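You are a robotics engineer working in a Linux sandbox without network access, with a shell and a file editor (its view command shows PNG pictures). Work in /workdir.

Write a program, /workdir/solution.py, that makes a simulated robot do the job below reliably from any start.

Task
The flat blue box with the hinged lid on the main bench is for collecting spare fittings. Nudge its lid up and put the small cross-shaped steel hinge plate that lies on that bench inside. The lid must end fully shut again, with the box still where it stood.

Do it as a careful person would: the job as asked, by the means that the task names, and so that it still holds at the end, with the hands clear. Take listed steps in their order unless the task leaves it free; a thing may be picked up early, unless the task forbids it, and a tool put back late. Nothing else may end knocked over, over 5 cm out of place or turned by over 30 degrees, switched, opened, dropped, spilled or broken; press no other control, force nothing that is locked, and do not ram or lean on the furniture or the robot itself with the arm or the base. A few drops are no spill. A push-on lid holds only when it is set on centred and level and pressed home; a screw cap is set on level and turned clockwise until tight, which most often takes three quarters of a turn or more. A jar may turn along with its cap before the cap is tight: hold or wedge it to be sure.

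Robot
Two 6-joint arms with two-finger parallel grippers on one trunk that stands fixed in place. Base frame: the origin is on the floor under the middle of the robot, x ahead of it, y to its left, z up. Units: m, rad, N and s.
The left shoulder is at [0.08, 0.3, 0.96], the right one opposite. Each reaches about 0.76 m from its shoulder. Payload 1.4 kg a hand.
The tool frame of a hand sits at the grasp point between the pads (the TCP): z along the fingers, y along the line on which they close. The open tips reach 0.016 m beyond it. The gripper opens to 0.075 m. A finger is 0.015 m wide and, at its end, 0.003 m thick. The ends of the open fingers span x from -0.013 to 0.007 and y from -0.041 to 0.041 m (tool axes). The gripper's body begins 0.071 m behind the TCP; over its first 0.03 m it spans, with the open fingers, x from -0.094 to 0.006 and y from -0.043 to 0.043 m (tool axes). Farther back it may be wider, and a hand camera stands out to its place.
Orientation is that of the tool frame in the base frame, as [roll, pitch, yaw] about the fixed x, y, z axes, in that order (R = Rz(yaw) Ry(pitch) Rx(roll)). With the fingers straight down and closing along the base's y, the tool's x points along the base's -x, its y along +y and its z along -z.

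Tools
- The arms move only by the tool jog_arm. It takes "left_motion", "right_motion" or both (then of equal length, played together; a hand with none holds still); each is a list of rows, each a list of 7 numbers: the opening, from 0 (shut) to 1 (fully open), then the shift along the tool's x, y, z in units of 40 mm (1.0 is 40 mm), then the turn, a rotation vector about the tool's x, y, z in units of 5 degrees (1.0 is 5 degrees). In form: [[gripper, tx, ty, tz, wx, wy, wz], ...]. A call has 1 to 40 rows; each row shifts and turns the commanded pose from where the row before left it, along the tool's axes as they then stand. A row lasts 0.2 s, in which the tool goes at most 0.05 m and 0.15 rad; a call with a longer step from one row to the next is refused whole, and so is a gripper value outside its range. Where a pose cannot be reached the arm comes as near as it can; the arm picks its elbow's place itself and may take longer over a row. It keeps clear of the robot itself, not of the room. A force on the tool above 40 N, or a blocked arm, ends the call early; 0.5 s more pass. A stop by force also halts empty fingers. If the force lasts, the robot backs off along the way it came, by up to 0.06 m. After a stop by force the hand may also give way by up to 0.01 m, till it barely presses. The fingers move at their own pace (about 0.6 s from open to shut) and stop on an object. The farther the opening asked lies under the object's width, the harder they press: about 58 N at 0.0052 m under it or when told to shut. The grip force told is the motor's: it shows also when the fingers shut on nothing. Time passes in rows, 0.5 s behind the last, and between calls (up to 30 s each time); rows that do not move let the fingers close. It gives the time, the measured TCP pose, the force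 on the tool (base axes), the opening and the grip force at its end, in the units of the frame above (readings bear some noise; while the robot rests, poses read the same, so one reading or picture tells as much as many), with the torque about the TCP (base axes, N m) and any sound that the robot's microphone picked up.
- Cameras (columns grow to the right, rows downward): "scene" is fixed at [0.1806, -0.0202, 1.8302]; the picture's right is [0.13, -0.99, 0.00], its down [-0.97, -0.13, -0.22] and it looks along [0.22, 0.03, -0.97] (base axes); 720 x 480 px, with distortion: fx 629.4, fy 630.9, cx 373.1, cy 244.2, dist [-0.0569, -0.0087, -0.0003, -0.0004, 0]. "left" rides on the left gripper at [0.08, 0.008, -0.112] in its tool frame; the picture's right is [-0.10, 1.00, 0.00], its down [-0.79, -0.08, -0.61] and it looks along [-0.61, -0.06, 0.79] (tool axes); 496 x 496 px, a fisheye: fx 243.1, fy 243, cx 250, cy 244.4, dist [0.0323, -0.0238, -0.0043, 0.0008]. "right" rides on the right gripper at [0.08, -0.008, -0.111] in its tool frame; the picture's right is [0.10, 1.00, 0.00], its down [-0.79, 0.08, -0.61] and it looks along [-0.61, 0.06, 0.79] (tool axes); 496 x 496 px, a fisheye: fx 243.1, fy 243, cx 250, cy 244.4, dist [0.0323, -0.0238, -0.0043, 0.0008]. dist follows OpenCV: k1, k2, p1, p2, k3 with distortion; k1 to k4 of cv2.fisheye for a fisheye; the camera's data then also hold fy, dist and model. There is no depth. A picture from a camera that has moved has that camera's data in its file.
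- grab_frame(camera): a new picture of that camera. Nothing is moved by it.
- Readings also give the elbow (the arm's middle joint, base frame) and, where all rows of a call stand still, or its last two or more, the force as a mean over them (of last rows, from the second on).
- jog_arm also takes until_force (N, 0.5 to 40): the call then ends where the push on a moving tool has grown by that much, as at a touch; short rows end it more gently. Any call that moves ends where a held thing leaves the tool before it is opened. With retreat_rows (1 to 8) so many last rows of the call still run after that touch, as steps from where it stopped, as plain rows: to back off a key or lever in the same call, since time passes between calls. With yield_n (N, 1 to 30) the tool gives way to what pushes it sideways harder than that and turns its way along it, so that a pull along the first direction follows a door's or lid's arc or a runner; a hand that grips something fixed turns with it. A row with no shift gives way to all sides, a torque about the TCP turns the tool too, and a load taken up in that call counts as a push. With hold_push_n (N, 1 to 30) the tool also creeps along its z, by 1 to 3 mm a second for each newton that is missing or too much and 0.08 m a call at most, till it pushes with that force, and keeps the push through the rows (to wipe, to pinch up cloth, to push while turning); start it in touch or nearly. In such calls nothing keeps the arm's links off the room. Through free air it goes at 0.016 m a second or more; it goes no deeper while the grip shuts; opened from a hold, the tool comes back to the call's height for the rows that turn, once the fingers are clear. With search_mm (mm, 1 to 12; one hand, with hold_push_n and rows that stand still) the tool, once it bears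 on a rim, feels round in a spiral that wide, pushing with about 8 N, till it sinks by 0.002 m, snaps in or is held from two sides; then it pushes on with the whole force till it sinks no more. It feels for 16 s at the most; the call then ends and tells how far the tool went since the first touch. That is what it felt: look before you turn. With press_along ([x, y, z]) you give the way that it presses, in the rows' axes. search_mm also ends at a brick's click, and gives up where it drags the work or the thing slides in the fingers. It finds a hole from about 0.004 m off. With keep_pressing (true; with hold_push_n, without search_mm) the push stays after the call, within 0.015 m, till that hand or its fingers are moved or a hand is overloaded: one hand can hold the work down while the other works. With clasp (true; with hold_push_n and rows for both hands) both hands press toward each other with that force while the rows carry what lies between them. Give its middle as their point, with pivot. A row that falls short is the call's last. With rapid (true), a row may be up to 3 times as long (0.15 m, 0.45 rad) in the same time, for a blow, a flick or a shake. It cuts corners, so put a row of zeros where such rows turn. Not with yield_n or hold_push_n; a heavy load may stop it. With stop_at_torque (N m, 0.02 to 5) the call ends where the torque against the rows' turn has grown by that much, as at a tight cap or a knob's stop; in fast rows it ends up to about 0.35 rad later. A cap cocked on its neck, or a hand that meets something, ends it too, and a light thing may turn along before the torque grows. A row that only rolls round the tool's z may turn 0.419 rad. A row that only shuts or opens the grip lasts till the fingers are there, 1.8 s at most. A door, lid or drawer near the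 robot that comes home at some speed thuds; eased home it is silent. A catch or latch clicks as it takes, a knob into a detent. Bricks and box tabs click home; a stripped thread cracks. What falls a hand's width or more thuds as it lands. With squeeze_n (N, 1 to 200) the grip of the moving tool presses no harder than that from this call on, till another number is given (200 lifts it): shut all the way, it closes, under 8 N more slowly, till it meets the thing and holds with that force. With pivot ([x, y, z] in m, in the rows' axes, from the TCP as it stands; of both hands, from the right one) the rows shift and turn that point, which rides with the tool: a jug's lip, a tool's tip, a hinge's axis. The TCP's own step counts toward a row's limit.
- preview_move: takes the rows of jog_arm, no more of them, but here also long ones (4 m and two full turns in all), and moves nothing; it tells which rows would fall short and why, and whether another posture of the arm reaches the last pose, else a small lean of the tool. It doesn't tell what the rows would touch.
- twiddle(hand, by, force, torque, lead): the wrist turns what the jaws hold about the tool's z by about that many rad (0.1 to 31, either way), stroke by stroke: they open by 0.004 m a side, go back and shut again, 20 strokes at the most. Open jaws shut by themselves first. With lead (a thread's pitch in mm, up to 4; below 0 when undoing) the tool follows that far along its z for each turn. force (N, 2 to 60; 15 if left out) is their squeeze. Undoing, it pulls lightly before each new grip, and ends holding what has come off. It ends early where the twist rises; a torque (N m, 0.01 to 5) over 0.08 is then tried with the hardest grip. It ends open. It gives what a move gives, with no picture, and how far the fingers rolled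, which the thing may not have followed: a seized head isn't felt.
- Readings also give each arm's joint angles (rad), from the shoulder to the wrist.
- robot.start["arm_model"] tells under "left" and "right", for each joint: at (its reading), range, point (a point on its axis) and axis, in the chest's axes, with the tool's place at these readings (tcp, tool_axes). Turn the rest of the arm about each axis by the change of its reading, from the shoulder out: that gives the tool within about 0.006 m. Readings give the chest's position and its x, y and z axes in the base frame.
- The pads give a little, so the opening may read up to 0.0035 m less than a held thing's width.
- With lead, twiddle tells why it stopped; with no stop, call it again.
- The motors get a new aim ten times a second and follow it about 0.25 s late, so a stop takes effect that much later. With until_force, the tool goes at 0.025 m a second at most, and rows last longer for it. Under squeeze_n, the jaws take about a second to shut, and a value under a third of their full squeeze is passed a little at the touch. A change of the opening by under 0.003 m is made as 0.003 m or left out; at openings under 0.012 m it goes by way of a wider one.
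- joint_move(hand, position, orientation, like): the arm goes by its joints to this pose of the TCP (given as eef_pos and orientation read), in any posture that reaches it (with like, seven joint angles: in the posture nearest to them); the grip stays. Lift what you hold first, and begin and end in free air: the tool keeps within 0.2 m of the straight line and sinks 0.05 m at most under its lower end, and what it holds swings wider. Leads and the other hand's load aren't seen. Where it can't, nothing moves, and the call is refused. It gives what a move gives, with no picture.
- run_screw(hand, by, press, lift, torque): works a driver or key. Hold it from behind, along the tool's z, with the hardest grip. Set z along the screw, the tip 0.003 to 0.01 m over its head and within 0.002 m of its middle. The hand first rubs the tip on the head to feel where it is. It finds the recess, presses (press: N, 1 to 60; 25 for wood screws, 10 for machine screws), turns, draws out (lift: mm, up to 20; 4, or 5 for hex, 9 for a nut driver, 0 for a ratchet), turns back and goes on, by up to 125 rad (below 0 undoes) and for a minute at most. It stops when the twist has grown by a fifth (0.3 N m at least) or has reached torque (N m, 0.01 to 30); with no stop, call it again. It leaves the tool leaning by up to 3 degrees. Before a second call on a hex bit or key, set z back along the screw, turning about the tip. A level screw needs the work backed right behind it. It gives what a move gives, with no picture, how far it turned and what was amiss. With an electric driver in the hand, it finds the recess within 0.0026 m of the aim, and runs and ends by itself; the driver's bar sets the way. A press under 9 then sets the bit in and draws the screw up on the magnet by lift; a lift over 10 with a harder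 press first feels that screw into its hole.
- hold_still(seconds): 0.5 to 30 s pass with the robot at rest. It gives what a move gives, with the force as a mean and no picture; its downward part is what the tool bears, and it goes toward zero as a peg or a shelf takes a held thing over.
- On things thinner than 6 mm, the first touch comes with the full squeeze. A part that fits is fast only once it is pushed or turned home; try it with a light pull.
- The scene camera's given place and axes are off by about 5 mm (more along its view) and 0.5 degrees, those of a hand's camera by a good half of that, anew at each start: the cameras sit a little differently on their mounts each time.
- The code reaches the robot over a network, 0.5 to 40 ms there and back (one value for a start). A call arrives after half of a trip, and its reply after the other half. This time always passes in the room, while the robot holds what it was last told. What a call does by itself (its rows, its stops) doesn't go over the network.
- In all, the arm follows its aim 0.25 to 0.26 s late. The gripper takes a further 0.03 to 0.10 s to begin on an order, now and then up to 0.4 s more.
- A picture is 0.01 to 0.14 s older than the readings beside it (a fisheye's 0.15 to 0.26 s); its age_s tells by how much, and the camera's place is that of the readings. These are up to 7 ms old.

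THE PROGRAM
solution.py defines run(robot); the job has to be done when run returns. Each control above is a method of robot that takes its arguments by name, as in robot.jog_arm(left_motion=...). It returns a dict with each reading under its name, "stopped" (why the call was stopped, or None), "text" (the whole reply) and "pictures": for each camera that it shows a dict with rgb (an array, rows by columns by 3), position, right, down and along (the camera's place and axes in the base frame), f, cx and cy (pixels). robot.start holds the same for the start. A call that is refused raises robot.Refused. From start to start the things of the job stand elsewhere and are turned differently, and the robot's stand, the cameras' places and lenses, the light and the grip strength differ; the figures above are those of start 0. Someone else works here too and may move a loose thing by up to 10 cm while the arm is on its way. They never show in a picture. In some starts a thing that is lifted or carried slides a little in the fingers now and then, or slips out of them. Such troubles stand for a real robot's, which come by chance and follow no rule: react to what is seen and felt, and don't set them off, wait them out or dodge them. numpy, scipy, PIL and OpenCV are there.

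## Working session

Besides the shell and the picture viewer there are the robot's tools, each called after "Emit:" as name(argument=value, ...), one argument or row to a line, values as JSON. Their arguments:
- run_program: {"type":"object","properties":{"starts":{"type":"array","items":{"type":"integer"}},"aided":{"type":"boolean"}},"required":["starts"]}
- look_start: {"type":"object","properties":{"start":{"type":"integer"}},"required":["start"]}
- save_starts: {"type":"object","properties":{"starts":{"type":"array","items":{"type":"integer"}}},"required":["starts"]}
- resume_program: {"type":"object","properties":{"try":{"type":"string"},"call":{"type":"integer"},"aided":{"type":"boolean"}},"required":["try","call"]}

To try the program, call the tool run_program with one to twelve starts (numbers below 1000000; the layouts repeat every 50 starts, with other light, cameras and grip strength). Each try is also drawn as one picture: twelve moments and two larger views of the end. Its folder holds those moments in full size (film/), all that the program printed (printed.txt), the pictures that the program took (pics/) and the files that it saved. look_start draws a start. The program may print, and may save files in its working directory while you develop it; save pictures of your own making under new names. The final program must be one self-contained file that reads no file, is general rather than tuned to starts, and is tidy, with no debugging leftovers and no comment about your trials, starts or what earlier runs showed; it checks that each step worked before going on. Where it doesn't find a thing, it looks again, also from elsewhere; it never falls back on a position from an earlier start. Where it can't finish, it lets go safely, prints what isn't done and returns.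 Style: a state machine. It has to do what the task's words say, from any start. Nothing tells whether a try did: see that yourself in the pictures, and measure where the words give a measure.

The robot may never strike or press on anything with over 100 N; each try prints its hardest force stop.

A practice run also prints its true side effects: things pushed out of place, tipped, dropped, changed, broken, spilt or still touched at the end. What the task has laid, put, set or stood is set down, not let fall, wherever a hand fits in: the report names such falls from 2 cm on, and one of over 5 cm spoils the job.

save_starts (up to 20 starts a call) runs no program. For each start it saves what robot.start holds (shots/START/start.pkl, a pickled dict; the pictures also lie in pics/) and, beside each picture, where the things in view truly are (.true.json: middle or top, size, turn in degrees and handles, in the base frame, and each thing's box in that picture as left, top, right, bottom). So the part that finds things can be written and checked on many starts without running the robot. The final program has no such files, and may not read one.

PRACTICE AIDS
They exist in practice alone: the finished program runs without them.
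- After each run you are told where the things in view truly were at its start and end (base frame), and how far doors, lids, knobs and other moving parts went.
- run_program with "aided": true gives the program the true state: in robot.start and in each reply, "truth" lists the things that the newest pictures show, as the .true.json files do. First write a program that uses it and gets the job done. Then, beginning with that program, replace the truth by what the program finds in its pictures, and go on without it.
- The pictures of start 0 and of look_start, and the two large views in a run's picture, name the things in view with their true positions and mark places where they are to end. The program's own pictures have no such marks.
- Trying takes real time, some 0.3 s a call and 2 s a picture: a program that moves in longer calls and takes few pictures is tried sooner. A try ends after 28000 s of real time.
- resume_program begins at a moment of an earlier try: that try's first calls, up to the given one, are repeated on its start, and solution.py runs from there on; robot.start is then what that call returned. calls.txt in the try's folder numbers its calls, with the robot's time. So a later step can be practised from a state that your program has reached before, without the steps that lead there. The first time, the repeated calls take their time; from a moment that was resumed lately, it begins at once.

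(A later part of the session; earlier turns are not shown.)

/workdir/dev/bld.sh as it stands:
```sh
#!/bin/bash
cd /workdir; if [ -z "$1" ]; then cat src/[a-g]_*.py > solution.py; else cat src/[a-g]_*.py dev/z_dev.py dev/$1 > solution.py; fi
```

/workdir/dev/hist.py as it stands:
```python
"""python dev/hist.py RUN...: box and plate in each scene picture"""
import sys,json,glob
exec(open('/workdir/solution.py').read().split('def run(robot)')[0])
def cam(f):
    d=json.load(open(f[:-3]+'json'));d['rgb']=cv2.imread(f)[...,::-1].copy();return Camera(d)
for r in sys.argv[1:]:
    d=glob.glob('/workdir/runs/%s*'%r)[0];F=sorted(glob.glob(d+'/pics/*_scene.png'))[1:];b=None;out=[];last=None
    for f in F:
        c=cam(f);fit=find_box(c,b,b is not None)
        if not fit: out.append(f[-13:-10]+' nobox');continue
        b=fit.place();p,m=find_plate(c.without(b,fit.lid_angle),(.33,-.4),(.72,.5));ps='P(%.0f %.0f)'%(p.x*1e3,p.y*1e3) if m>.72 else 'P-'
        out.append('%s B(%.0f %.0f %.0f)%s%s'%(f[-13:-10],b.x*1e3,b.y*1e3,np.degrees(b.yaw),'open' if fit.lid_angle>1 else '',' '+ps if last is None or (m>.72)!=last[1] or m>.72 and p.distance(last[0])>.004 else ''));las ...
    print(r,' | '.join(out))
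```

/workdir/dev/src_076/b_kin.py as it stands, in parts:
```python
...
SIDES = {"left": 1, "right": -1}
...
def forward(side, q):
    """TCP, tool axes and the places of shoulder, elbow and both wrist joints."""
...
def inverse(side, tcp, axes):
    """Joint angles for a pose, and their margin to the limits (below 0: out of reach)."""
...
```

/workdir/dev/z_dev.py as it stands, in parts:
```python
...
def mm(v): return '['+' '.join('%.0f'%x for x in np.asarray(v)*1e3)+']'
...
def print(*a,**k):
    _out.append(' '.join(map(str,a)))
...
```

```bash
cd /workdir && cat dev/dry3.py | head -120; nproc; df -h /workdir | tail -1
```

```text
"""kinematic dry run with a perfect world: python dev/dry3.py LAYOUT..."""
import sys,pickle,json,os,time,glob
exec(''.join(open(f).read() for f in sorted(glob.glob('/workdir/src/[a-g]_*.py'))))
LAY=json.load(open('/workdir/dev/lay.json'))
class Fake:
    class Refused(Exception): pass
    def __init__(s,n):
        s.start=pickle.load(open(f'/workdir/shots/{n}/start.pkl','rb'));l=LAY[n];s.box=Place(*l['box']);s.plate=Place(*l['plate']);s.edge=l['edge'];s.lid=0.;s.inside=False
        s.o=dict(s.start);s.P={h:(np.array(s.o[h+'_eef_pos']),Rotation.from_euler('xyz',s.o[h+'_orientation']).as_matrix()) for h in SIDES};s.k=0;s.worst=9;s.gap=9;s.room=9;s.where=''
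    def jog_arm(s,**k):
        s.k+=1;o=dict(s.o);n=max(len(k.get(h+'_motion',[])) for h in SIDES);assert n<=40
        for i in range(n):
            for h,sd in SIDES.items():
                rows=k.get(h+'_motion')
                if not rows: continue
                assert len(rows)==n;r=rows[i];p,R=s.P[h]
                assert np.linalg.norm(r[1:4])*.04<=.0501 and np.linalg.norm(r[4:])*np.radians(5)<=.1501 and 0<=r[0]<=1,r
                s.P[h]=(p+R@np.array(r[1:4])*.04,R@turn(np.array(r[4:])*np.radians(5)));o[h+'_gripper_width']=max(r[0]*.075,.03 if s.job.trail and s.job.carry.grasp.arm.name==h else 0)
            if s.free:
                Q={h:inverse(sd,*s.P[h])[0] for h,sd in SIDES.items()}
                s.gap=min(s.gap,clearance(*[arm_balls(sd,Q[h],o[h+'_gripper_width']) for h,sd in SIDES.items()]))
                g=min(s.job.room.gap_at(sd,Q[h],hand_points(round(o[h+'_gripper_width'],3))) for h,sd in SIDES.items())
                if g<s.room: s.room,s.where=g,s.state
        for arm in s.job.rig.arms:
            h=arm.name;q=arm.joints(arm.aim);p,R,_=forward(arm.side,q)
            o[h+'_eef_pos']=list(p);o[h+'_orientation']=list(Rotation.from_matrix(R).as_euler('xyz'));o[h+'_joint angles']=list(np.insert(q,2,0))
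        o['time_s']+=.5+.2*n;o['stopped']=None;o['text']='I heard a click';s.o=o;return o
    def hold_still(s,**k): return s.o
    def joint_move(s,**k): return s.o
    def grab_frame(s,camera): return {'pictures':s.start['pictures'],'text':'','stopped':None}
class FF:
    def __init__(s): s.lid_angle=F.lid if F.lid>.1 else 0.;s.b=F.box
    def place(s): return s.b
    def tab_votes(s): return 20
    def gap_height(s): return .001 if F.lid==0 else .006
find_box=lambda *a,**k:FF();find_bench_edge=lambda *a:F.edge;find_plate=lambda *a:(F.plate,0 if F.inside else .9);plate_in_box=lambda *a:float(F.inside)
def sight(j,arm): arm.error=arm.error+1e-9;return FF()
Job.sight=sight;Job.sight_plate=lambda *a:None;Rig.scene_camera=lambda r:CAM;Rig.hand_camera=lambda *a:CAM
def wrapf(name,before=None,aft=None):
    old=getattr(Job,name)
    def new(j,*a,**k):
        before and before(j);r=old(j,*a,**k);aft and aft(j,*a);return r
    setattr(Job,name,new)
wrapf('travel',lambda j:setattr(F,'free',True),lambda j,*a:setattr(F,'free',False))
wrapf('slide',None,lambda j,*a:setattr(F,'box',j.box))
for n,v in(('unlatch',AJAR),('raise_lid',WIDE_OPEN),('lower_lid',AJAR)): wrapf(n,None,lambda j,v=v:setattr(F,'lid',v))
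wrapf('press_lid',lambda j:setattr(F,'lid',0.))
def sd(j,aim): F.plate=Place(*aim.tip[:2],F.plate.yaw+.3);F.inside=j.room.ground_gap(aim.tip)<0
wrapf('set_down',None,sd)
def pert(F,n):
    if not os.environ.get('PERT'): return
    g=np.random.default_rng(n+100*int(os.environ['PERT']))
    while 1:
        a,r=g.uniform(0,6.283),g.uniform(.05,.1);p=Place(F.plate.x+r*np.cos(a),F.plate.y+r*np.sin(a),g.uniform(-3,3))
        if F.edge+.04<p.x<min(F.edge+.27,.67) and Room(box=F.box).ground_gap(p.centre)>.045: F.plate=p;print('  plate (%.0f %.0f)'%(p.x*1e3,p.y*1e3),end=' ');return
for n in (range(int(sys.argv[1][1:]),50,2) if sys.argv[1][0]=='p' else map(int,sys.argv[1:])):
    F=Fake(n);CAM=Camera(F.start['pictures']['scene']);F.free=False;Rig.rest=lambda r:None;j=F.job=Job(F);pert(F,n);st='start';t=time.time();S=[]
    while st:
        F.state=st;st=j.step(st)
        if st and st[:3]!='see': S.append(dict(move_box_aside='A',bring_box='b',return_box='r',pick_plate='P',put_plate='p',unlatch='U',raise_lid='R',lower_lid='L',press_lid='S').get(st,st))
    print(n,''.join(S),j.left_undone(),'calls',F.k,'t %.0f armgap %.3f room %.3f %s cpu %.1f'%(F.o['time_s'],F.gap,F.room,F.where,time.time()-t),flush=True)
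2
/dev/vda        252G  3.9G   78G   5% /
```

```bash
cd /workdir && ls runs/076_start2018 runs/076_start2018/pics | head -150 | tr '\n' ' '; echo; wc runs/076_start2018/calls.txt; sed -n 1,12p runs/076_start2018/calls.txt | cut -c1-220; cat runs/076_start2018/printed.txt; grep -n joint_move runs/07[56]*/calls.txt | cut -c1-200
```

```text
runs/076_start2018: calls.txt film film.png pics printed.txt solution.py  runs/076_start2018/pics: 000_left.json 000_left.png 000_right.json 000_right.png 000_scene.json 000_scene.png 003_scene.json 003_scene.png 007_left.json 007_left.png 010_left.json 010_left.png 016_left.json 016_left.png 054_scene.json 054_scene.png 058_left.json 058_left.png 059_right.json 059_right.png 086_scene.json 086_scene.png 090_left.json 090_left.png 091_right.json 091_right.png 117_scene.json 117_scene.png 121_left.json 121_left.png 122_right.json 122_right.png 131_left.json 131_left.png 132_right.json 132_right.png 161_scene.json 161_scene.png 164_right.json 164_right.png 168_left.json 168_left.png 169_right.json 169_right.png 177_left.json 177_left.png 178_right.json 178_right.png 231_scene.json 231_scene.png 234_left.json 234_left.png 243_left.json 243_left.png 261_left.json 261_left.png 300_left.json 300_left.png 308_left.json 308_left.png 317_left.json 317_left.png 325_left.json 325_left.png 344_scene.json 344_scene.png 347_left.json 347_left.png 348_right.json 348_right.png 353_left.json 353_left.png 354_right.json 354_right.png 383_scene.json 383_scene.png 386_left.json 386_left.png 387_right.json 387_right.png 407_scene.json 407_scene.png 410_left.json 410_left.png 411_right.json 411_right.png 424_right.json 424_right.png 426_scene.json 426_scene.png 429_left.json 429_left.png 430_right.json 430_right.png 449_scene.json 449_scene.png 452_left.json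 452_left.png 453_right.json 453_right.png 471_scene.json 471_scene.png 474_left.json 474_left.png 475_right.json 475_right.png 492_scene.json 492_scene.png 
 450 1800 9043 runs/076_start2018/calls.txt
1 2.4 s jog_arm
2 4.4 s jog_arm
3 4.4 s grab_frame
4 9.5 s jog_arm
5 10.8 s hold_still
6 10.8 s grab_frame
7 12.9 s jog_arm
8 14.1 s hold_still
9 14.2 s grab_frame
10 15.7 s jog_arm
11 16.5 s jog_arm
12 17.3 s jog_arm
Done: the plate is in the box, which is shut and stands where it stood.
runs/075_start1008/calls.txt:343:343 396.5 s joint_move
runs/076_start2018/calls.txt:308:308 329.8 s joint_move
```

```bash
cd /workdir && python dev/hist.py 076_start2018 076_start2001; ls runs/077_start2001 | head -30; cut -c1-200 runs/077_start2001/full.txt | head -150
```

```text
076_start2018 003 B(493 -82 140) P(570 132) | 054 B(493 -82 140) P(532 236) | 086 B(487 0 141) | 117 B(479 -3 89) | 161 B(484 -2 90) | 231 B(486 10 91)open | 344 B(475 41 79)open P- | 383 B(477 43 77) | 407 B(485 -0 87) | 426 B(485 0 87) | 449 B(485 6 141) | 471 B(500 -83 140) | 492 B(497 -83 139)
076_start2001 003 B(533 -146 147) P(476 192) | 046 B(533 -146 147) P(498 310) | 072 B(513 -0 148) | 095 B(512 -9 93) | 134 B(512 -9 93) | 190 B(515 0 92)open | 238 B(516 -11 96)open P- | 276 B(517 -55 96) | 292 B(517 -55 97) | 315 B(516 2 92) | 342 B(517 2 91) | 366 B(510 7 147) | 390 B(537 -151 146) | 411 B(535 -142 148)
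calls.txt
film
film.png
fit009.png
fit013.png
fit164.png
fit168.png
full.txt
log.pkl
pics
printed.txt
solution.py
see_box -> see_plate seen (533 -146 146.6) lid 0 votes 43 #3 t4 true (536 -148 -213.5) lid -0.0 tilt 0 plate [0.478, 0.19, 0.884] t0
see_plate -> pick_plate plate (476 192 28.0) s0.90 l sk0 t10>15 #3 t4 true (536 -148 -213.5) lid -0.0 tilt 0 plate [0.478, 0.19, 0.884] t0
  sight 6 left [-7 3 4] [ 4.7 -3.  -3.4] m110/91+19
  platefit 9 [-8 -6 4] [-8 -5 4] [ 4.7 -3.  -5.8] match 0.95 doubt [0 0 0]
  platefit 13 [-8 -2 4] [-8 -3 4] [ 4.7 -3.  -6.1] match 0.94 doubt [0 0 0]
  touch 18 [0 -0 -2] push [3 -0 -11] w58
pick_plate -> put_plate #23 t30 true (536 -148 -213.5) lid -0.0 tilt 0 plate [0.478, 0.192, 0.897] t2
  touch 35 [-0 -0 -1] push [4 1 -3] w35
put_plate -> see_box #38 t45 true (536 -148 -213.5) lid -0.0 tilt 0 plate [0.502, 0.308, 0.884] t0
see_box -> see_plate seen (533 -146 146.6) lid 0 votes 87 #40 t48 true (536 -148 -213.5) lid -0.0 tilt 0 plate [0.502, 0.308, 0.884] t0
see_plate -> bring_box plate (500 310 0.0)  #40 t48 true (536 -148 -213.5) lid -0.0 tilt 0 plate [0.502, 0.308, 0.884] t0
  slide (533 -146 146.6) -> (510 0 146.6) l[79 -19] t30- r[-79 19] t35
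  sight 43 left [-7 -2 -0] [ 3.4 -3.1 -4.7] m141/137+5
  sight 44 right [-3 2 1] [-4.   0.1  3.1] m162/160+2
bring_box -> see_box #58 t73 true (514 -4 -212.7) lid -0.0 tilt 0 plate [0.502, 0.308, 0.884] t0
see_box -> see_plate seen (511 -2 147.6) lid 0 votes 126 #60 t79  plate [0.502, 0.308, 0.884] t0
see_plate -> bring_box plate (500 310 0.0)  #60 t79  plate [0.502, 0.308, 0.884] t0
  slide (511 -2 147.6) -> (510 0 90.0) l[72 -36] t35 r[-72 36] t35
  sight 63 left [-2 -0 -0] [ 2.1 -4.7 -3.6] m135/120+17
  sight 64 right [-3 2 0] [-3.7 -0.9  3.1] m171/161+10
bring_box -> see_box #82 t105 true (514 -8 -269.4) lid -0.0 tilt 0 plate [0.502, 0.308, 0.884] t0
see_box -> see_plate seen (511 -6 90.4) lid 0 votes 168 #84 t110  plate [0.502, 0.308, 0.884] t0
see_plate -> unlatch plate (500 310 0.0)  #84 t110  plate [0.502, 0.308, 0.884] t0
  sight 87 left [-9 -2 1] [ 3.6 -5.7 -3.1] m122/110+12
  sight 88 right [-5 6 -4] [-3.3 -2.5  1.2] m116/106+10
  sight 92 left [-11 -2 2] [ 3.7 -6.1 -2.8] m175/168+9
  sight 93 right [-7 6 -3] [-3.5 -3.1  0.9] m165/163+5
     94 (514 -8 -269.4) -0.0 | [109 34 51] p[-1 -6 0] w40 | [-109 35 50] p[0 -3 0] w40
     95 (514 -8 -269.4) -0.0 | [103 33 54] p[-4 -7 -1] w40 | [-103 33 52] p[6 -1 -0] w40
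     96 (514 -8 -269.4) -0.0 | [102 33 54] p[-8 -7 -2] w40 | [-102 33 53] p[9 -2 -1] w40
     97 (514 -8 -269.4) -0.0 | [101 33 54] p[-13 0 -2] w40 | [-100 33 54] p[14 1 -2] w40
     98 (514 -8 -269.4) -0.0 | [101 31 56] p[-14 1 -5] w40 | [-101 32 53] p[13 1 -4] w40
     99 (514 -8 -269.4) -0.0 | [102 32 49] p[-13 -3 -4] w40 | [-101 31 48] p[14 -1 -4] w40
     100 (515 -8 -269.4) 0.1 | [102 32 44] p[-13 1 -5] w40 | [-102 30 44] p[13 1 -5] w40
     101 (515 -8 -269.4) 0.1 | [102 29 44] p[-14 1 -7] w40 | [-102 29 44] p[13 -1 -6] w40
     102 (515 -8 -269.4) 0.1 | [102 35 44] p[-15 5 -3] w40 | [-101 35 44] p[15 -0 -5] w40
     103 (514 -8 -269.4) 4.3 | [98 38 48] p[-14 1 -2] w40 | [-97 39 49] p[14 4 -2] w40
     104 (514 -8 -269.4) 6.4 | [97 38 51] p[-10 -0 -0] w40 | [-96 39 51] p[10 -6 -1] w40
     105 (514 -8 -269.4) 7.0 | [97 38 52] p[-4 -4 -0] w40 | [-97 38 52] p[5 -4 -0] w40
     106 (514 -8 -269.4) 7.1 | [99 37 51] p[0 -8 -0] w40 | [-98 36 52] p[-1 -5 0] w40
unlatch -> see_box #108 t138 true (514 -8 -269.4) lid 2.6 tilt 0 plate [0.502, 0.308, 0.884] t0
see_box -> see_plate seen (511 -6 90.7) lid 0 votes 168 #110 t142  plate [0.502, 0.308, 0.884] t0
see_plate -> raise_lid plate (500 310 0.0)  #110 t142  plate [0.502, 0.308, 0.884] t0
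  sight 113 right [3 4 -5] [-3.6 -2.6  2. ] m146/159+15
  gap 6.5 2.6
  sight 116 left [-10 -1 -0] [ 3.4 -6.9 -2.6] m141/123+20
  sight 117 right [-5 9 -6] [-2.9 -3.6  1.6] m155/133+22
  sight 120 left [-10 -1 1] [ 3.4 -6.8 -2.7] m175/159+16
  sight 121 right [-6 6 -4] [-3.1 -3.8  1.1] m171/154+18
     122 (514 -8 -269.4) 2.6 | [110 14 57] p[-1 -4 -2] w75 | [-108 14 57] p[0 -2 -2] w75
     123 (514 -8 -269.4) 2.6 | [109 15 54] p[1 -1 -0] w75 | [-109 16 53] p[1 -1 -0] w75
     124 (514 -8 -269.4) 2.6 | [108 17 52] p[-1 3 -2] w75
     125 (514 -8 -269.4) 2.6 | [109 17 52] p[0 -1 -1] w75
     126 (514 -8 -269.4) 2.6 | [109 17 52] p[-0 -4 -1] w75
     127 (514 -8 -269.4) 2.5 | [105 17 52] p[-3 -8 -1] w75 | [-104 17 53] p[3 -2 -1] w75
     128 (514 -8 -269.4) 2.4 | [103 16 54] p[-6 -0 -1] w75 | [-104 16 52] p[6 -7 -1] w75
     129 (514 -8 -269.4) 2.3 | [103 16 54] p[-9 -4 -1] w75 | [-103 15 53] p[10 0 -2] w75
     130 (514 -8 -269.4) 2.3 | [103 13 53] p[-8 -4 -4] w75 | [-103 15 50] p[8 -4 -4] w75
     131 (514 -8 -269.4) 3.9 | [101 16 47] p[-9 1 -4] w75 | [-101 17 46] p[8 0 -4] w75
     132 (514 -8 -269.4) 3.8 | [101 16 46] p[-9 1 -5] w75 | [-100 17 46] p[11 2 -7] w75
     133 (514 -8 -269.4) 3.8 | [101 16 46] p[-9 0 -6] w75 | [-100 17 46] p[9 -1 -5] w75
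     134 (514 -8 -269.4) 3.8 | [101 16 46] p[-11 -2 -8] w75 | [-101 17 45] p[10 -3 -6] w75
     135 (514 -8 -269.4) 3.7 | [101 16 46] p[-10 -1 -9] w75 | [-100 17 45] p[11 -2 -8] w75
     136 (514 -8 -269.4) 3.8 | [103 15 47] p[-0 2 3] w75 | [-102 15 47] p[1 -1 2] w75
     137 (515 -8 -269.4) 6.6 | [101 14 50] p[-1 4 3] w75 | [-100 16 50] p[3 3 2] w75
     138 (514 -9 -268.9) 11.2 | [95 18 55] p[-1 6 3] w75 | [-96 17 55] p[1 1 2] w75
     139 (514 -8 -269.4) 14.6 | [94 17 60] p[0 1 2] w75 | [-95 15 60] p[1 2 2] w75
     140 (515 -8 -269.4) 16.7 | [93 16 63] p[-1 -1 3] w75 | [-93 14 63] p[2 -0 2] w75
     141 (515 -6 -269.4) 23.3 | [85 15 71] p[-1 5 2] w75 | [-84 14 71] p[0 -2 3] w75
     142 (515 -6 -269.4) 23.7 | [-84 14 72] p[-0 -2 2] w75
     143 (515 -6 -269.4) 32.2 | [81 10 85] p[0 -0 2] w75 | [-84 8 85] p[-0 -3 3] w75
     144 (516 -6 -269.4) 31.6 | [84 9 82] p[0 -1 3] w75 | [-84 7 84] p[1 6 -1] w75
     145 (516 -6 -269.4) 38.3 | [82 2 95] p[-1 2 2] w75 | [-84 3 92] p[1 -4 2] w75
     146 (516 -6 -269.4) 38.3 | [84 2 95] p[-1 -4 1] w75
     147 (516 -6 -269.4) 44.5 | [82 -8 102] p[-0 -3 0] w75 | [-82 -5 104] p[-1 -9 1] w75
     148 (516 -6 -269.4) 44.5 | [-83 -8 100] p[-0 -6 0] w75
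     149 (516 -6 -269.4) 50.8 | [82 -17 109] p[-1 -7 2] w75 | [-81 -17 108] p[1 -7 0] w75
     150 (516 -6 -269.4) 50.9 | [81 -18 108] p[-0 3 -1] w75
     151 (516 -6 -269.4) 56.6 | [81 -27 113] p[-1 -6 2] w75 | [-80 -26 114] p[1 4 -1] w75
     152 (516 -6 -269.4) 62.9 | [80 -37 117] p[-1 -11 1] w75 | [-79 -36 117] p[-0 -9 2] w75
     153 (516 -6 -269.4) 71.7 | [79 -48 120] p[-1 -10 2] w75 | [-77 -47 122] p[1 -8 3] w75
     154 (516 -6 -268.9) 102.3 | [78 -60 122] p[-1 -7 2] w75 | [-76 -59 124] p[0 -10 3] w75
     155 (516 -6 -268.9) 105.0 | [77 -71 122] p[-1 -6 1] w75 | [-74 -70 123] p[0 -13 4] w75
     156 (516 -6 -268.9) 105.0 | [75 -82 122] p[-1 -3 1] w75 | [-73 -80 124] p[1 1 -0] w75
     157 (516 -6 -268.9) 105.0 | [-75 -81 122] p[0 -8 2] w75
raise_lid -> see_box #159 t195 true (516 -6 -268.9) lid 105.0 tilt 0 plate [0.502, 0.308, 0.884] t0
see_box -> see_plate seen (512 -4 90.8) lid 105 votes 168 #161 t200  plate [0.502, 0.308, 0.884] t0
see_plate -> pick_plate plate (500 310 0.0) s0.46 l sk0 t10>30 #161 t200  plate [0.502, 0.308, 0.884] t0
  platefit 164 [-8 2 1] [-8 2 1] [ 3.4 -6.8 -4.7] match 0.93 doubt [0 0 0]
  platefit 168 [-7 3 1] [-7 4 1] [ 3.4 -6.8 -4.6] match 0.93 doubt [0 0 0]
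  touch 172 [-0 1 0] push [-3 -0 -6] w58
pick_plate -> put_plate #175 t217 true (516 -6 -268.9) lid 105.0 tilt 0 plate [0.502, 0.307, 0.9] t1
  sight 182 left [-9 -2 -1] [ 2.  -2.1 -4.5] m147/148+0
  sight 185 left [0 15 0] [ 2.5 -1.1 -9.4] m169/179+0
  sight 188 left [-4 15 0] [ 3.4 -0.8 -8.6] m195/210+0
  touch 197 [-0 -1 -5] push [6 -5 -3] w35
put_plate -> see_box #200 t243 true (518 -23 -265.4) lid 105.0 tilt 0 plate [0.502, 0.007, 0.888] t0
see_box -> see_plate seen (515 -21 94.7) lid 105 votes 168 #202 t248  plate [0.502, 0.007, 0.888] t0
see_plate -> lower_lid plate None  #202 t248  plate [0.502, 0.007, 0.888] t0
  sight 205 left [1 7 -8] [ 1.5 -7.9 -6.2] m129/175+0
  sight 206 right [-6 6 -7] [-2.4 -2.8  2. ] m134/150+0
  sight 212 left [-9 5 -2] [ 1.8 -6.4 -4.2] m162/225+0
  sight 213 right [-5 7 -8] [-2.4 -2.6  1.9] m154/219+0
     214 (518 -23 -265.4) 105.0 | [106 -72 89] p[-1 -8 0] w75 | [-106 -74 85] p[3 15 -2] w75
     215 (518 -23 -265.4) 105.0 | [105 -74 88] p[-1 -7 1] w75 | [-105 -73 91] p[2 9 0] w75
     216 (518 -23 -265.4) 105.0 | [105 -74 89] p[1 2 -1] w75
     217 (518 -23 -265.4) 105.0 | [106 -71 84] p[-1 -6 1] w75
     218 (518 -23 -265.4) 105.0 | [105 -72 86] p[0 7 -2] w75
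     219 (518 -23 -265.4) 105.0 | [105 -72 86] p[0 0 2] w75
     220 (519 -25 -266.6) 102.8 | [80 -69 93] p[-3 -9 1] w75 | [-75 -72 90] p[3 9 -0] w75
     221 (518 -26 -266.6) 104.3 | [76 -73 91] p[-1 -1 -1] w75
     222 (517 -27 -266.0) 103.2 | [76 -63 74] p[1 5 0] w75 | [-75 -65 91] p[1 11 -1] w75
     223 (517 -28 -266.6) 99.0 | [77 -61 88] p[1 6 0] w75
     225 (517 -28 -266.6) 71.0 | [81 -7 107] p[1 3 -1] w75 | [-80 -7 101] p[0 8 -0] w75
     226 (517 -28 -266.6) 65.7 | [82 -6 103] p[-1 -1 -2] w75 | [-81 -6 101] p[-2 -5 1] w75
     227 (517 -28 -266.0) 37.8 | [83 1 86] p[1 5 0] w75 | [-83 2 88] p[1 7 0] w75
     228 (517 -28 -266.0) 37.7 | [84 3 86] p[1 1 3] w75
     229 (517 -28 -266.0) 34.0 | [84 7 85] p[-0 3 -0] w75 | [-85 7 79] p[0 9 0] w75
     230 (517 -28 -266.0) 32.1 | [85 8 82] p[1 5 0] w75
     231 (517 -28 -266.0) 25.8 | [86 13 71] p[-0 3 1] w75 | [-87 13 70] p[1 4 0] w75
     232 (517 -28 -266.0) 20.8 | [90 16 64] p[0 1 -1] w75 | [-90 16 63] p[0 3 -2] w75
     233 (517 -28 -266.0) 20.7 | [91 15 64] p[1 2 -1] w75 | [-91 15 63] p[1 1 -2] w75
     234 (517 -28 -266.0) 17.5 | [96 15 61] p[1 0 -1] w75 | [-95 16 59] p[-1 1 -2] w75
     235 (517 -28 -265.4) 14.7 | [97 18 54] p[1 -3 -3] w75 | [-98 16 55] p[-2 -3 -1] w75
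     236 (518 -28 -265.4) 9.8 | [102 18 49] p[0 0 -2] w75 | [-103 16 50] p[-0 4 1] w75
lower_lid -> see_box #239 t284 true (517 -29 -265.4) lid 2.6 tilt 0 plate [0.502, 0.001, 0.888] t0
see_box -> press_lid seen (514 -27 94.5) lid 0 votes 168 #241 t288  plate [0.502, 0.001, 0.888] t0
  sight 244 left [-5 -1 -0] [ 1.2 -2.4 -6.1] m189/190+0
  sight 245 right [-3 1 2] [-2.9 -0.8  2.9] m112/96+18
     249 (518 -28 -265.4) 1.6 | [78 41 78] p[0 3 -5] w0 | [-76 40 81] p[-2 7 -8] w0
    250 heard: click
     250 (518 -28 -265.4) -0.0 | [79 42 74] p[-2 -1 -3] w0 | [-76 41 78] p[-1 1 -6] w0
  sight 256 right [-3 1 3] [-3.4 -0.3  0.9] m167/143+28
  gap 1.2 -0.0
press_lid -> see_box #256 t312 true (518 -28 -265.4) lid -0.0 tilt 0
see_box -> return_box seen (515 -26 94.5) lid 0 votes 210 #258 t317 
  slide (515 -26 94.5) -> (510 0 146.6) l[72 -36] t35 r[-72 36] t35
  sight 261 left [-1 0 4] [ 3.5 -4.2 -4.1] m160/155+7
  sight 262 right [0 2 -2] [-2.9 -1.5  2.9] m119/113+6
return_box -> see_box #279 t340 true (513 8 -214.0) lid -0.0 tilt 0
see_box -> return_box seen (510 9 146.2) lid 0 votes 246 #281 t345 
  slide (510 9 146.2) -> (533 -146 146.6) l[79 -19] t30- r[-79 19] t35
  sight 284 left [-7 -1 2] [ 3.3 -3.  -4.7] m142/135+8
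  sight 285 right [-4 4 1] [-4.4 -0.6  2.5] m166/166+0
return_box -> see_box #300 t368 true (542 -154 -214.8) lid -0.0 tilt 0
see_box -> return_box seen (538 -151 145.5) lid 0 votes 288 #302 t374 true (542 -154 -214.8) lid -0.0 tilt 0
  slide (538 -151 145.5) -> (533 -146 146.6) l[79 19] t30+ r[-79 -19] t30+
  sight 305 left [0 -5 5] [ 1.9 -3.  -5.8] m117/117+0
  sight 306 right [-6 4 -3] [-3.3 -1.1  2.7] m190/190+0
return_box -> see_box #319 t396 true (538 -142 -211.2) lid -0.0 tilt 0
```

```bash
cd /workdir && awk '{printf "%s:%s:%s ", $1,$2,substr($4,1,1)}' runs/076_start2018/calls.txt | fold -w 220; echo; echo; awk '{printf "%s:%s:%s ", $1,$2,substr($4,1,1)}' runs/075_start1008/calls.txt | fold -w 220
```

```text
1:2.4:j 2:4.4:j 3:4.4:g 4:9.5:j 5:10.8:h 6:10.8:g 7:12.9:j 8:14.1:h 9:14.2:g 10:15.7:j 11:16.5:j 12:17.3:j 13:18.5:h 14:18.5:g 15:19.8:j 16:20.6:j 17:21.3:j 18:22.1:j 19:22.8:j 20:23.6:j 21:24.8:j 22:25.6:j 23:27.0:j 24:
27.9:j 25:29.1:h 26:30.3:j 27:31.1:j 28:31.8:j 29:32.8:j 30:33.5:j 31:34.5:j 32:35.4:j 33:36.4:j 34:37.3:j 35:38.4:j 36:39.1:j 37:39.9:j 38:41.0:j 39:41.8:j 40:43.1:j 41:44.3:j 42:45.5:j 43:47.2:j 44:48.0:j 45:51.4:j 46:
51.4:g 47:60.3:j 48:61.5:h 49:61.6:g 50:61.8:g 51:63.3:j 52:64.0:j 53:64.8:j 54:65.5:j 55:66.3:j 56:67.0:j 57:68.7:j 58:69.8:j 59:71.5:j 60:72.7:j 61:73.4:j 62:74.2:j 63:74.9:j 64:75.7:j 65:76.4:j 66:77.8:j 67:79.0:j 68:
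80.1:j 69:80.9:j 70:81.6:j 71:82.4:j 72:87.0:j 73:87.0:g 74:93.8:j 75:95.0:h 76:95.1:g 77:95.2:g 78:96.5:j 79:97.3:j 80:98.0:j 81:98.8:j 82:99.5:j 83:100.3:j 84:101.9:j 85:103.0:j 86:104.4:j 87:105.5:j 88:106.3:j 89:107.
0:j 90:107.8:j 91:108.5:j 92:109.6:j 93:110.7:j 94:111.9:j 95:112.6:j 96:113.4:j 97:114.1:j 98:118.2:j 99:118.2:g 100:124.0:j 101:125.3:h 102:125.3:g 103:125.5:g 104:127.0:j 105:127.7:j 106:128.5:j 107:129.2:j 108:130.0:
j 109:130.7:j 110:132.0:h 111:132.0:g 112:132.2:g 113:133.2:j 114:134.0:j 115:134.8:j 116:135.6:j 117:136.3:j 118:137.1:j 119:138.1:j 120:139.1:j 121:140.1:j 122:141.4:j 123:142.8:j 124:144.2:j 125:145.5:j 126:146.8:j 12
7:148.2:j 128:149.2:j 129:150.1:j 130:151.1:j 131:152.0:j 132:153.0:j 133:153.9:j 134:154.9:j 135:156.1:j 136:157.4:j 137:161.6:j 138:161.7:g 139:168.2:j 140:169.5:h 141:169.5:g 142:175.1:j 143:176.3:h 144:176.4:g 145:17
6.6:g 146:178.1:j 147:178.9:j 148:179.7:j 149:180.4:j 150:181.2:j 151:181.9:j 152:183.2:h 153:183.2:g 154:183.4:g 155:184.5:j 156:185.3:j 157:186.1:j 158:186.8:j 159:187.6:j 160:188.3:j 161:189.3:j 162:190.2:j 163:191.4:
j 164:192.8:j 165:194.1:j 166:195.5:j 167:196.8:j 168:198.0:j 169:198.8:j 170:199.7:j 171:200.5:j 172:201.4:j 173:202.2:j 174:203.1:j 175:203.9:j 176:204.8:j 177:205.9:j 178:206.8:j 179:207.6:j 180:208.6:j 181:209.3:j 18
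2:210.3:j 183:211.0:j 184:212.0:j 185:212.7:j 186:213.7:j 187:214.4:j 188:215.6:j 189:216.3:j 190:217.3:j 191:218.1:j 192:219.0:j 193:219.8:j 194:220.7:j 195:221.5:j 196:222.6:j 197:224.0:j 198:224.7:j 199:225.5:j 200:22
6.2:j 201:230.7:j 202:230.7:g 203:235.6:j 204:236.9:h 205:236.9:g 206:238.4:j 207:239.1:j 208:239.9:j 209:240.6:j 210:241.4:j 211:242.1:j 212:243.4:h 213:243.4:g 214:244.7:j 215:245.4:j 216:246.2:j 217:246.9:j 218:247.7:
j 219:248.4:j 220:249.6:j 221:250.3:j 222:251.7:j 223:252.8:j 224:253.6:j 225:254.3:j 226:255.1:j 227:255.8:j 228:256.6:j 229:257.8:h 230:257.9:g 231:259.2:j 232:259.9:j 233:260.7:j 234:261.4:j 235:262.2:j 236:262.9:j 23
7:264.1:j 238:264.8:j 239:266.2:j 240:267.4:j 241:268.7:h 242:269.8:j 243:270.6:j 244:271.3:j 245:272.1:j 246:272.8:j 247:273.6:j 248:275.0:j 249:275.8:j 250:276.5:j 251:277.3:j 252:278.0:j 253:278.8:j 254:280.1:j 255:28
0.9:j 256:281.6:j 257:282.4:j 258:283.1:j 259:283.9:j 260:285.0:j 261:285.8:j 262:286.5:j 263:287.3:j 264:288.0:j 265:288.8:j 266:290.0:h 267:290.1:g 268:291.4:j 269:292.1:j 270:292.9:j 271:293.6:j 272:294.4:j 273:295.1:
j 274:296.3:h 275:296.4:g 276:298.1:j 277:298.8:j 278:299.6:j 279:300.3:j 280:301.1:j 281:301.8:j 282:303.0:h 283:303.1:g 284:304.4:j 285:305.1:j 286:305.9:j 287:306.6:j 288:307.4:j 289:308.1:j 290:309.3:h 291:309.4:g 29
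2:310.9:j 293:311.6:j 294:312.4:j 295:313.1:j 296:313.9:j 297:314.6:j 298:315.8:j 299:316.5:j 300:317.9:j 301:319.1:j 302:320.2:j 303:321.8:j 304:322.5:j 305:323.3:j 306:324.1:j 307:328.9:j 308:329.8:j 309:329.9:g 310:33
6.2:j 311:337.4:h 312:337.4:g 313:337.6:g 314:339.9:j 315:340.7:j 316:341.4:j 317:342.7:h 318:342.7:g 319:342.9:g 320:344.0:j 321:344.8:j 322:345.6:j 323:346.4:j 324:347.1:j 325:348.3:j 326:349.0:j 327:350.0:j 328:350.7:
j 329:352.9:j 330:353.8:j 331:354.6:j 332:355.6:j 333:356.5:j 334:357.3:j 335:358.2:j 336:359.0:j 337:360.0:j 338:360.8:j 339:361.7:j 340:362.5:j 341:363.4:j 342:364.4:j 343:365.6:j 344:366.6:j 345:371.0:j 346:371.1:g 34
7:377.3:j 348:378.6:h 349:378.6:g 350:378.8:g 351:380.1:j 352:380.8:j 353:381.6:j 354:382.4:j 355:383.1:j 356:383.9:j 357:385.4:j 358:386.6:j 359:387.9:j 360:388.7:j 361:389.4:j 362:390.2:j 363:390.9:j 364:391.7:j 365:39
2.7:j 366:394.0:j 367:395.2:j 368:400.6:j 369:400.6:g 370:405.6:j 371:406.9:h 372:406.9:g 373:407.1:g 374:408.6:j 375:409.4:j 376:410.6:j 377:411.8:j 378:412.9:j 379:414.1:j 380:415.4:j 381:416.2:j 382:420.6:j 383:425.6:
j 384:426.8:h 385:426.8:g 386:432.0:j 387:432.0:g 388:437.6:j 389:438.9:h 390:438.9:g 391:439.1:g 392:440.4:j 393:441.1:j 394:441.9:j 395:442.6:j 396:444.2:j 397:445.4:j 398:446.7:j 399:448.1:j 400:448.8:j 401:449.6:j 40
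2:450.3:j 403:451.1:j 404:451.8:j 405:452.8:j 406:454.0:j 407:455.2:j 408:460.6:j 409:460.6:g 410:467.0:j 411:468.2:h 412:468.2:g 413:468.4:g 414:469.7:j 415:470.5:j 416:472.1:j 417:473.2:j 418:474.7:j 419:475.8:j 420:47
6.6:j 421:477.3:j 422:478.1:j 423:478.9:j 424:479.6:j 425:480.6:j 426:481.7:j 427:482.9:j 428:483.6:j 429:488.4:j 430:488.5:g 431:495.9:j 432:497.1:h 433:497.1:g 434:497.3:g 435:498.6:j 436:499.3:j 437:500.3:j 438:501.9:
j 439:502.7:j 440:503.4:j 441:504.2:j 442:504.9:j 443:505.7:j 444:506.4:j 445:507.6:j 446:508.8:j 447:510.1:j 448:510.9:j 449:516.3:j 450:516.3:g 

1:2.4:j 2:4.5:j 3:4.6:g 4:9.6:j 5:10.8:h 6:10.8:g 7:13.1:j 8:14.4:h 9:14.4:g 10:15.8:j 11:16.6:j 12:17.8:h 13:17.8:g 14:19.3:j 15:20.6:j 16:21.3:j 17:24.9:j 18:24.9:g 19:33.9:j 20:35.2:h 21:36.4:h 22:36.4:g 23:36.6:g 24:
38.1:j 25:38.8:j 26:40.4:j 27:41.5:j 28:43.1:j 29:44.2:j 30:45.0:j 31:45.7:j 32:46.4:j 33:47.2:j 34:47.9:j 35:49.1:j 36:50.2:j 37:51.4:j 38:52.1:j 39:57.7:j 40:57.7:g 41:63.5:j 42:64.8:h 43:64.8:g 44:66.3:j 45:67.0:j 46:
68.2:h 47:68.3:g 48:69.5:j 49:70.2:j 50:71.4:j 51:72.7:j 52:74.0:j 53:75.2:h 54:76.4:j 55:77.3:j 56:78.5:j 57:79.6:j 58:80.8:j 59:81.9:j 60:83.0:j 61:84.2:j 62:85.0:j 63:85.8:j 64:86.6:j 65:87.3:j 66:88.1:j 67:88.8:j 68:
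89.7:j 69:90.8:j 70:91.6:j 71:92.9:j 72:94.1:j 73:95.2:j 74:96.8:j 75:97.7:j 76:100.9:j 77:100.9:g 78:110.3:j 79:111.5:h 80:111.5:g 81:111.7:g 82:113.0:j 83:113.9:j 84:114.7:j 85:115.4:j 86:116.1:j 87:116.9:j 88:118.4:j 
89:119.6:j 90:121.1:j 91:122.5:j 92:123.6:j 93:124.4:j 94:125.1:j 95:125.8:j 96:126.6:j 97:127.3:j 98:128.7:j 99:129.8:j 100:131.0:j 101:131.7:j 102:132.4:j 103:133.2:j 104:138.4:j 105:138.4:g 106:146.5:j 107:147.8:h 108
:147.8:g 109:148.0:g 110:149.3:j 111:150.0:j 112:150.8:j 113:151.5:j 114:152.3:j 115:153.0:j 116:154.7:j 117:155.8:j 118:157.3:j 119:158.1:j 120:158.8:j 121:159.6:j 122:160.3:j 123:161.1:j 124:162.2:j 125:163.3:j 126:164
.5:j 127:165.2:j 128:166.0:j 129:166.7:j 130:171.3:j 131:171.4:g 132:178.6:j 133:179.9:h 134:179.9:g 135:180.1:g 136:181.6:j 137:182.4:j 138:183.2:j 139:183.9:j 140:184.6:j 141:185.4:j 142:186.9:j 143:188.2:j 144:189.5:j
 145:190.9:j 146:191.6:j 147:192.4:j 148:193.1:j 149:193.8:j 150:194.6:j 151:195.7:j 152:196.9:j 153:198.0:j 154:198.8:j 155:199.5:j 156:200.3:j 157:204.7:j 158:204.7:g 159:211.1:j 160:212.3:h 161:212.3:g 162:212.5:g 163
:213.9:j 164:214.7:j 165:215.4:j 166:216.2:j 167:216.9:j 168:217.7:j 169:218.9:h 170:218.9:g 171:219.1:g 172:220.2:j 173:220.9:j 174:221.6:j 175:222.4:j 176:223.1:j 177:223.9:j 178:224.8:j 179:225.8:j 180:226.9:j 181:228
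.2:j 182:229.6:j 183:230.9:j 184:232.3:j 185:233.6:j 186:234.6:j 187:235.5:j 188:236.5:j 189:237.5:j 190:238.6:j 191:239.7:j 192:241.1:j 193:241.8:j 194:246.2:j 195:246.3:g 196:253.2:j 197:254.4:h 198:254.5:g 199:259.2:j
 200:260.4:h 201:260.5:g 202:260.6:g 203:262.1:j 204:262.8:j 205:264.1:h 206:264.1:g 207:264.2:g 208:265.3:j 209:266.1:j 210:266.8:j 211:267.6:j 212:268.3:j 213:269.1:j 214:270.0:j 215:270.9:j 216:271.9:j 217:273.2:j 218
:274.6:j 219:275.9:j 220:277.3:j 221:278.4:j 222:279.2:j 223:280.1:j 224:281.1:j 225:281.9:j 226:282.8:j 227:283.5:j 228:284.5:j 229:285.2:j 230:286.2:j 231:286.9:j 232:287.9:j 233:288.6:j 234:289.6:j 235:290.5:j 236:291
.5:j 237:292.2:j 238:293.2:j 239:293.9:j 240:294.9:j 241:295.6:j 242:296.5:j 243:297.3:j 244:298.3:j 245:299.1:j 246:300.2:j 247:301.6:j 248:302.3:j 249:303.1:j 250:303.8:j 251:308.4:j 252:308.5:g 253:313.8:j 254:315.0:h
 255:315.0:g 256:316.5:j 257:317.2:j 258:318.1:j 259:318.8:j 260:319.5:j 261:320.3:j 262:321.5:h 263:321.6:g 264:322.8:j 265:323.5:j 266:324.2:j 267:325.0:j 268:325.8:j 269:326.6:j 270:327.7:j 271:328.5:j 272:329.8:j 273
:331.1:j 274:332.3:h 275:333.4:j 276:334.2:j 277:334.9:j 278:335.7:j 279:336.4:j 280:337.1:j 281:338.7:j 282:339.4:j 283:340.2:j 284:340.9:j 285:341.7:j 286:342.4:j 287:343.8:j 288:344.5:j 289:345.2:j 290:346.0:j 291:346
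.7:j 292:347.5:j 293:348.7:h 294:348.7:g 295:350.3:j 296:351.0:j 297:351.8:j 298:352.5:j 299:353.3:j 300:354.0:j 301:355.2:h 302:355.3:g 303:356.7:j 304:357.5:j 305:358.2:j 306:359.0:j 307:359.7:j 308:360.4:j 309:361.7:h
 310:361.7:g 311:363.4:j 312:364.1:j 313:364.9:j 314:365.6:j 315:366.3:j 316:367.1:j 317:368.3:h 318:368.3:g 319:369.9:j 320:370.6:j 321:371.5:j 322:372.2:j 323:373.0:j 324:373.7:j 325:374.9:h 326:375.0:g 327:376.5:j 328
:377.3:j 329:378.0:j 330:378.8:j 331:379.5:j 332:380.2:j 333:381.4:j 334:382.1:j 335:383.5:j 336:385.1:j 337:386.2:j 338:387.9:j 339:388.7:j 340:389.4:j 341:390.2:j 342:395.5:j 343:396.5:j 344:396.5:g 345:402.1:j 346:403
.4:h 347:403.4:g 348:403.6:g 349:405.2:j 350:406.0:j 351:406.8:j 352:407.6:j 353:408.8:h 354:408.8:g 355:409.0:g 356:410.1:j 357:410.8:j 358:411.6:j 359:412.3:j 360:413.0:j 361:414.2:j 362:414.9:j 363:415.9:j 364:416.7:j
 365:418.9:j 366:419.8:j 367:420.6:j 368:421.5:j 369:422.2:j 370:423.2:j 371:424.1:j 372:425.1:j 373:425.8:j 374:426.8:j 375:427.5:j 376:428.5:j 377:429.2:j 378:430.4:j 379:431.3:j 380:435.1:j 381:435.1:g 382:439.3:j 383
:440.6:h 384:440.6:g 385:440.7:g 386:442.0:j 387:442.8:j 388:443.9:j 389:445.1:j 390:446.4:j 391:447.1:j 392:450.9:j 393:455.5:j 394:456.8:h 395:456.8:g 396:461.5:j 397:461.5:g 398:467.1:j 399:468.3:h 400:468.3:g 401:468
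.5:g 402:469.9:j 403:470.7:j 404:472.2:j 405:473.4:j 406:474.8:j 407:476.1:j 408:476.9:j 409:477.6:j 410:478.3:j 411:479.1:j 412:479.8:j 413:480.8:j 414:481.9:j 415:483.1:j 416:483.8:j 417:489.2:j 418:489.2:g 419:495.6:j
 420:496.9:h 421:496.9:g 422:497.1:g 423:498.3:j 424:499.1:j 425:500.6:j 426:501.8:j 427:503.1:j 428:504.3:j 429:505.0:j 430:505.7:j 431:506.5:j 432:507.2:j 433:508.0:j 434:509.1:j 435:510.3:j 436:511.4:j 437:512.2:j 438
:518.0:j 439:518.0:g 440:524.0:j 441:525.3:h 442:525.3:g 443:525.5:g 444:526.8:j 445:527.5:j 446:529.1:j 447:530.2:j 448:531.4:j 449:532.5:j 450:533.2:j 451:534.0:j 452:534.7:j 453:535.5:j 454:536.2:j 455:537.4:j 456:538
.5:j 457:539.7:j 458:540.5:j 459:545.7:j 460:545.7:g 461:551.0:j 462:552.2:h 463:552.2:g 464:552.4:g 465:553.7:j 466:554.4:j 467:555.2:j 468:556.8:j 469:557.8:j 470:558.5:j 471:559.3:j 472:560.0:j 473:560.8:j 474:561.5:j
 475:562.6:j 476:563.8:j 477:564.9:j 478:565.7:j 479:569.9:j 480:569.9:g 
```

```bash
cd /workdir && cat > dev/x6.py <<'E'
def resume_fix(robot): pass
def main(robot):
    o=robot.start;builtins.print(o['text'][:1500])
    for h,s in SIDES.items():
        q=np.delete(o[h+'_joint angles'],2);p=np.array(o[h+'_eef_pos']);R=Rotation.from_euler('xyz',o[h+'_orientation']).as_matrix()
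        builtins.print(h,'q',np.round(o[h+'_joint angles'],3),'ik',np.round(inverse(s,p,R)[0],3),'fk miss',mm(forward(s,q)[0]-p))
E
dev/bld.sh x6.py
```

```text
(no output)
```

Emit:
resume_program(
  try="076_start2018",
  call=203,
)

```text
start 2018: the program ran to its end; ended at 236 s after 0 calls; force stops 0; side effects: lunch box was pushed out of place; lunch box lid was changed; picture: runs/078_start2018/film.png
truly, at the start (base frame, m): hinge plate middle [0.568, 0.132, 0.884], turned 35.0 degrees; round knob middle [0.585, -0.344, 0.892], turned 90.0 degrees; lunch box middle [0.49, -0.083, 0.901], turned -41.0 degrees; lunch box lid middle [0.488, -0.085, 0.947], turned to -0.0 degrees (shut 0.0, open 105.0); freshly glued block middle [0.46, 0.64, 0.905], turned -88.0 degrees; freshly glued block middle [0.52, 0.64, 0.905], turned -90.0 degrees; dark pine sample middle [0.625, 0.59, 0.89], turned -87.0 degrees
truly, at the end (base frame, m): hinge plate middle [0.532, 0.236, 0.884], turned 81.0 degrees; lunch box top [0.484, 0.01, 0.884], turned -90.0 degrees; lunch box middle [0.484, 0.01, 0.902], turned -90.0 degrees; lunch box lid middle [0.596, 0.01, 0.99], turned to 105.0 degrees (shut 0.0, open 105.0); middle runner screw middle [0.79, 0.3, 0.91], slid to 0.0 (shut 0.0, open 0.014); right runner screw middle [0.79, 0.19, 0.896], slid to 0.014 (shut 0.0, open 0.014); left runner screw middle [0.79, 0.41, 0.91], slid to 0.0 (shut 0.0, open 0.014); round knob middle [0.585, -0.344, 0.892], turned 90.0 degrees; dark pine sample middle [0.625, 0.59, 0.89], turned -87.0 degrees; pale pine sample middle [0.7, 0.58, 0.89], turned -90.0 degrees; freshly glued block middle [0.52, 0.64, 0.905], turned -90.0 degrees; freshly glued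 block middle [0.46, 0.64, 0.905], turned -88.0 degrees; freshly filled sample board middle [0.5, -0.78, 0.889], turned -93.0 degrees; marked drawer front middle [0.79, -0.08, 0.901], turned -90.0 degrees
truly, parts that move: lunch box lid turns from 0 (shut) to 105 (open) degrees: -0 at the start, -0 to 105 on the way, 105 at the end; right runner screw slides from 0 (shut) to 14 (open) mm: 14 at the start, 14 to 14 on the way, 14 at the end; middle runner screw slides from 0 (shut) to 14 (open) mm: 0 at the start, 0 to 0 on the way, 0 at the end; left runner screw slides from 0 (shut) to 14 (open) mm: 0 at the start, 0 to 0 on the way, 0 at the end; cordless drill chuck turns from 0 (shut) to 360 (open) degrees: 0 at the start, 0 to 0 on the way, 0 at the end; glue gun switch turns from -25 (shut) to 25 (open) degrees: -25 at the start, -25 to -25 on the way, -25 at the end
time_s: 235.6
left_eef_pos: [0.5026, 0.2449, 0.9614]
left_orientation: [-3.117, 0.326, 3.002]
left_ft_force: [-0.6, 0.9, 0.1]
left_wrist_torque: [-0.06, 0.02, -0.02]
left_gripper_width: 0.0359
left_grasp_force: 0.0
left_joint angles: [0.113, 0.553, 0.0, 1.183, 1.077, 1.538, -0.024]
left_elbow: [0.2179, 0.2821, 1.185]
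right_eef_pos: [0.2807, -0.4746, 1.0228]
right_orientation: [3.113, 0.248, 2.498]
right_ft_force: [2.7, -0.7, 2.1]
right_wrist_torque: [-0.02, -0.04, -0.04]
right_gripper_width: 0.0744
right_grasp_force: 0.0
right_joint angles: [-0.686, -0.012, 0.0, 1.653, 1.253, 1.532, -0.04]
right_elbow: [0.073, -0.3108, 1.2239]
left joints allow a turn about the tool's z of: [2.094, -2.094]
chest position: [-0.0001, 0.0, 0.9598]
chest axes: [[1.0, 0.0, 0.0], [0.0, 1.0, 0.0], [0.0, 0.0, 1.0]]
left q [ 0.113  0.553  0.     1.183  1.077  1.538 -0.024] ik [ 0.114  0.556  1.18   1.08   1.538 -0.024] fk miss [0 0 1]
right q [-0.686 -0.012  0.     1.653  1.253  1.532 -0.04 ] ik [-0.686 -0.012  1.654  1.253  1.532 -0.041] fk miss [0 -0 0]
end #0 t0  cpu 0
```

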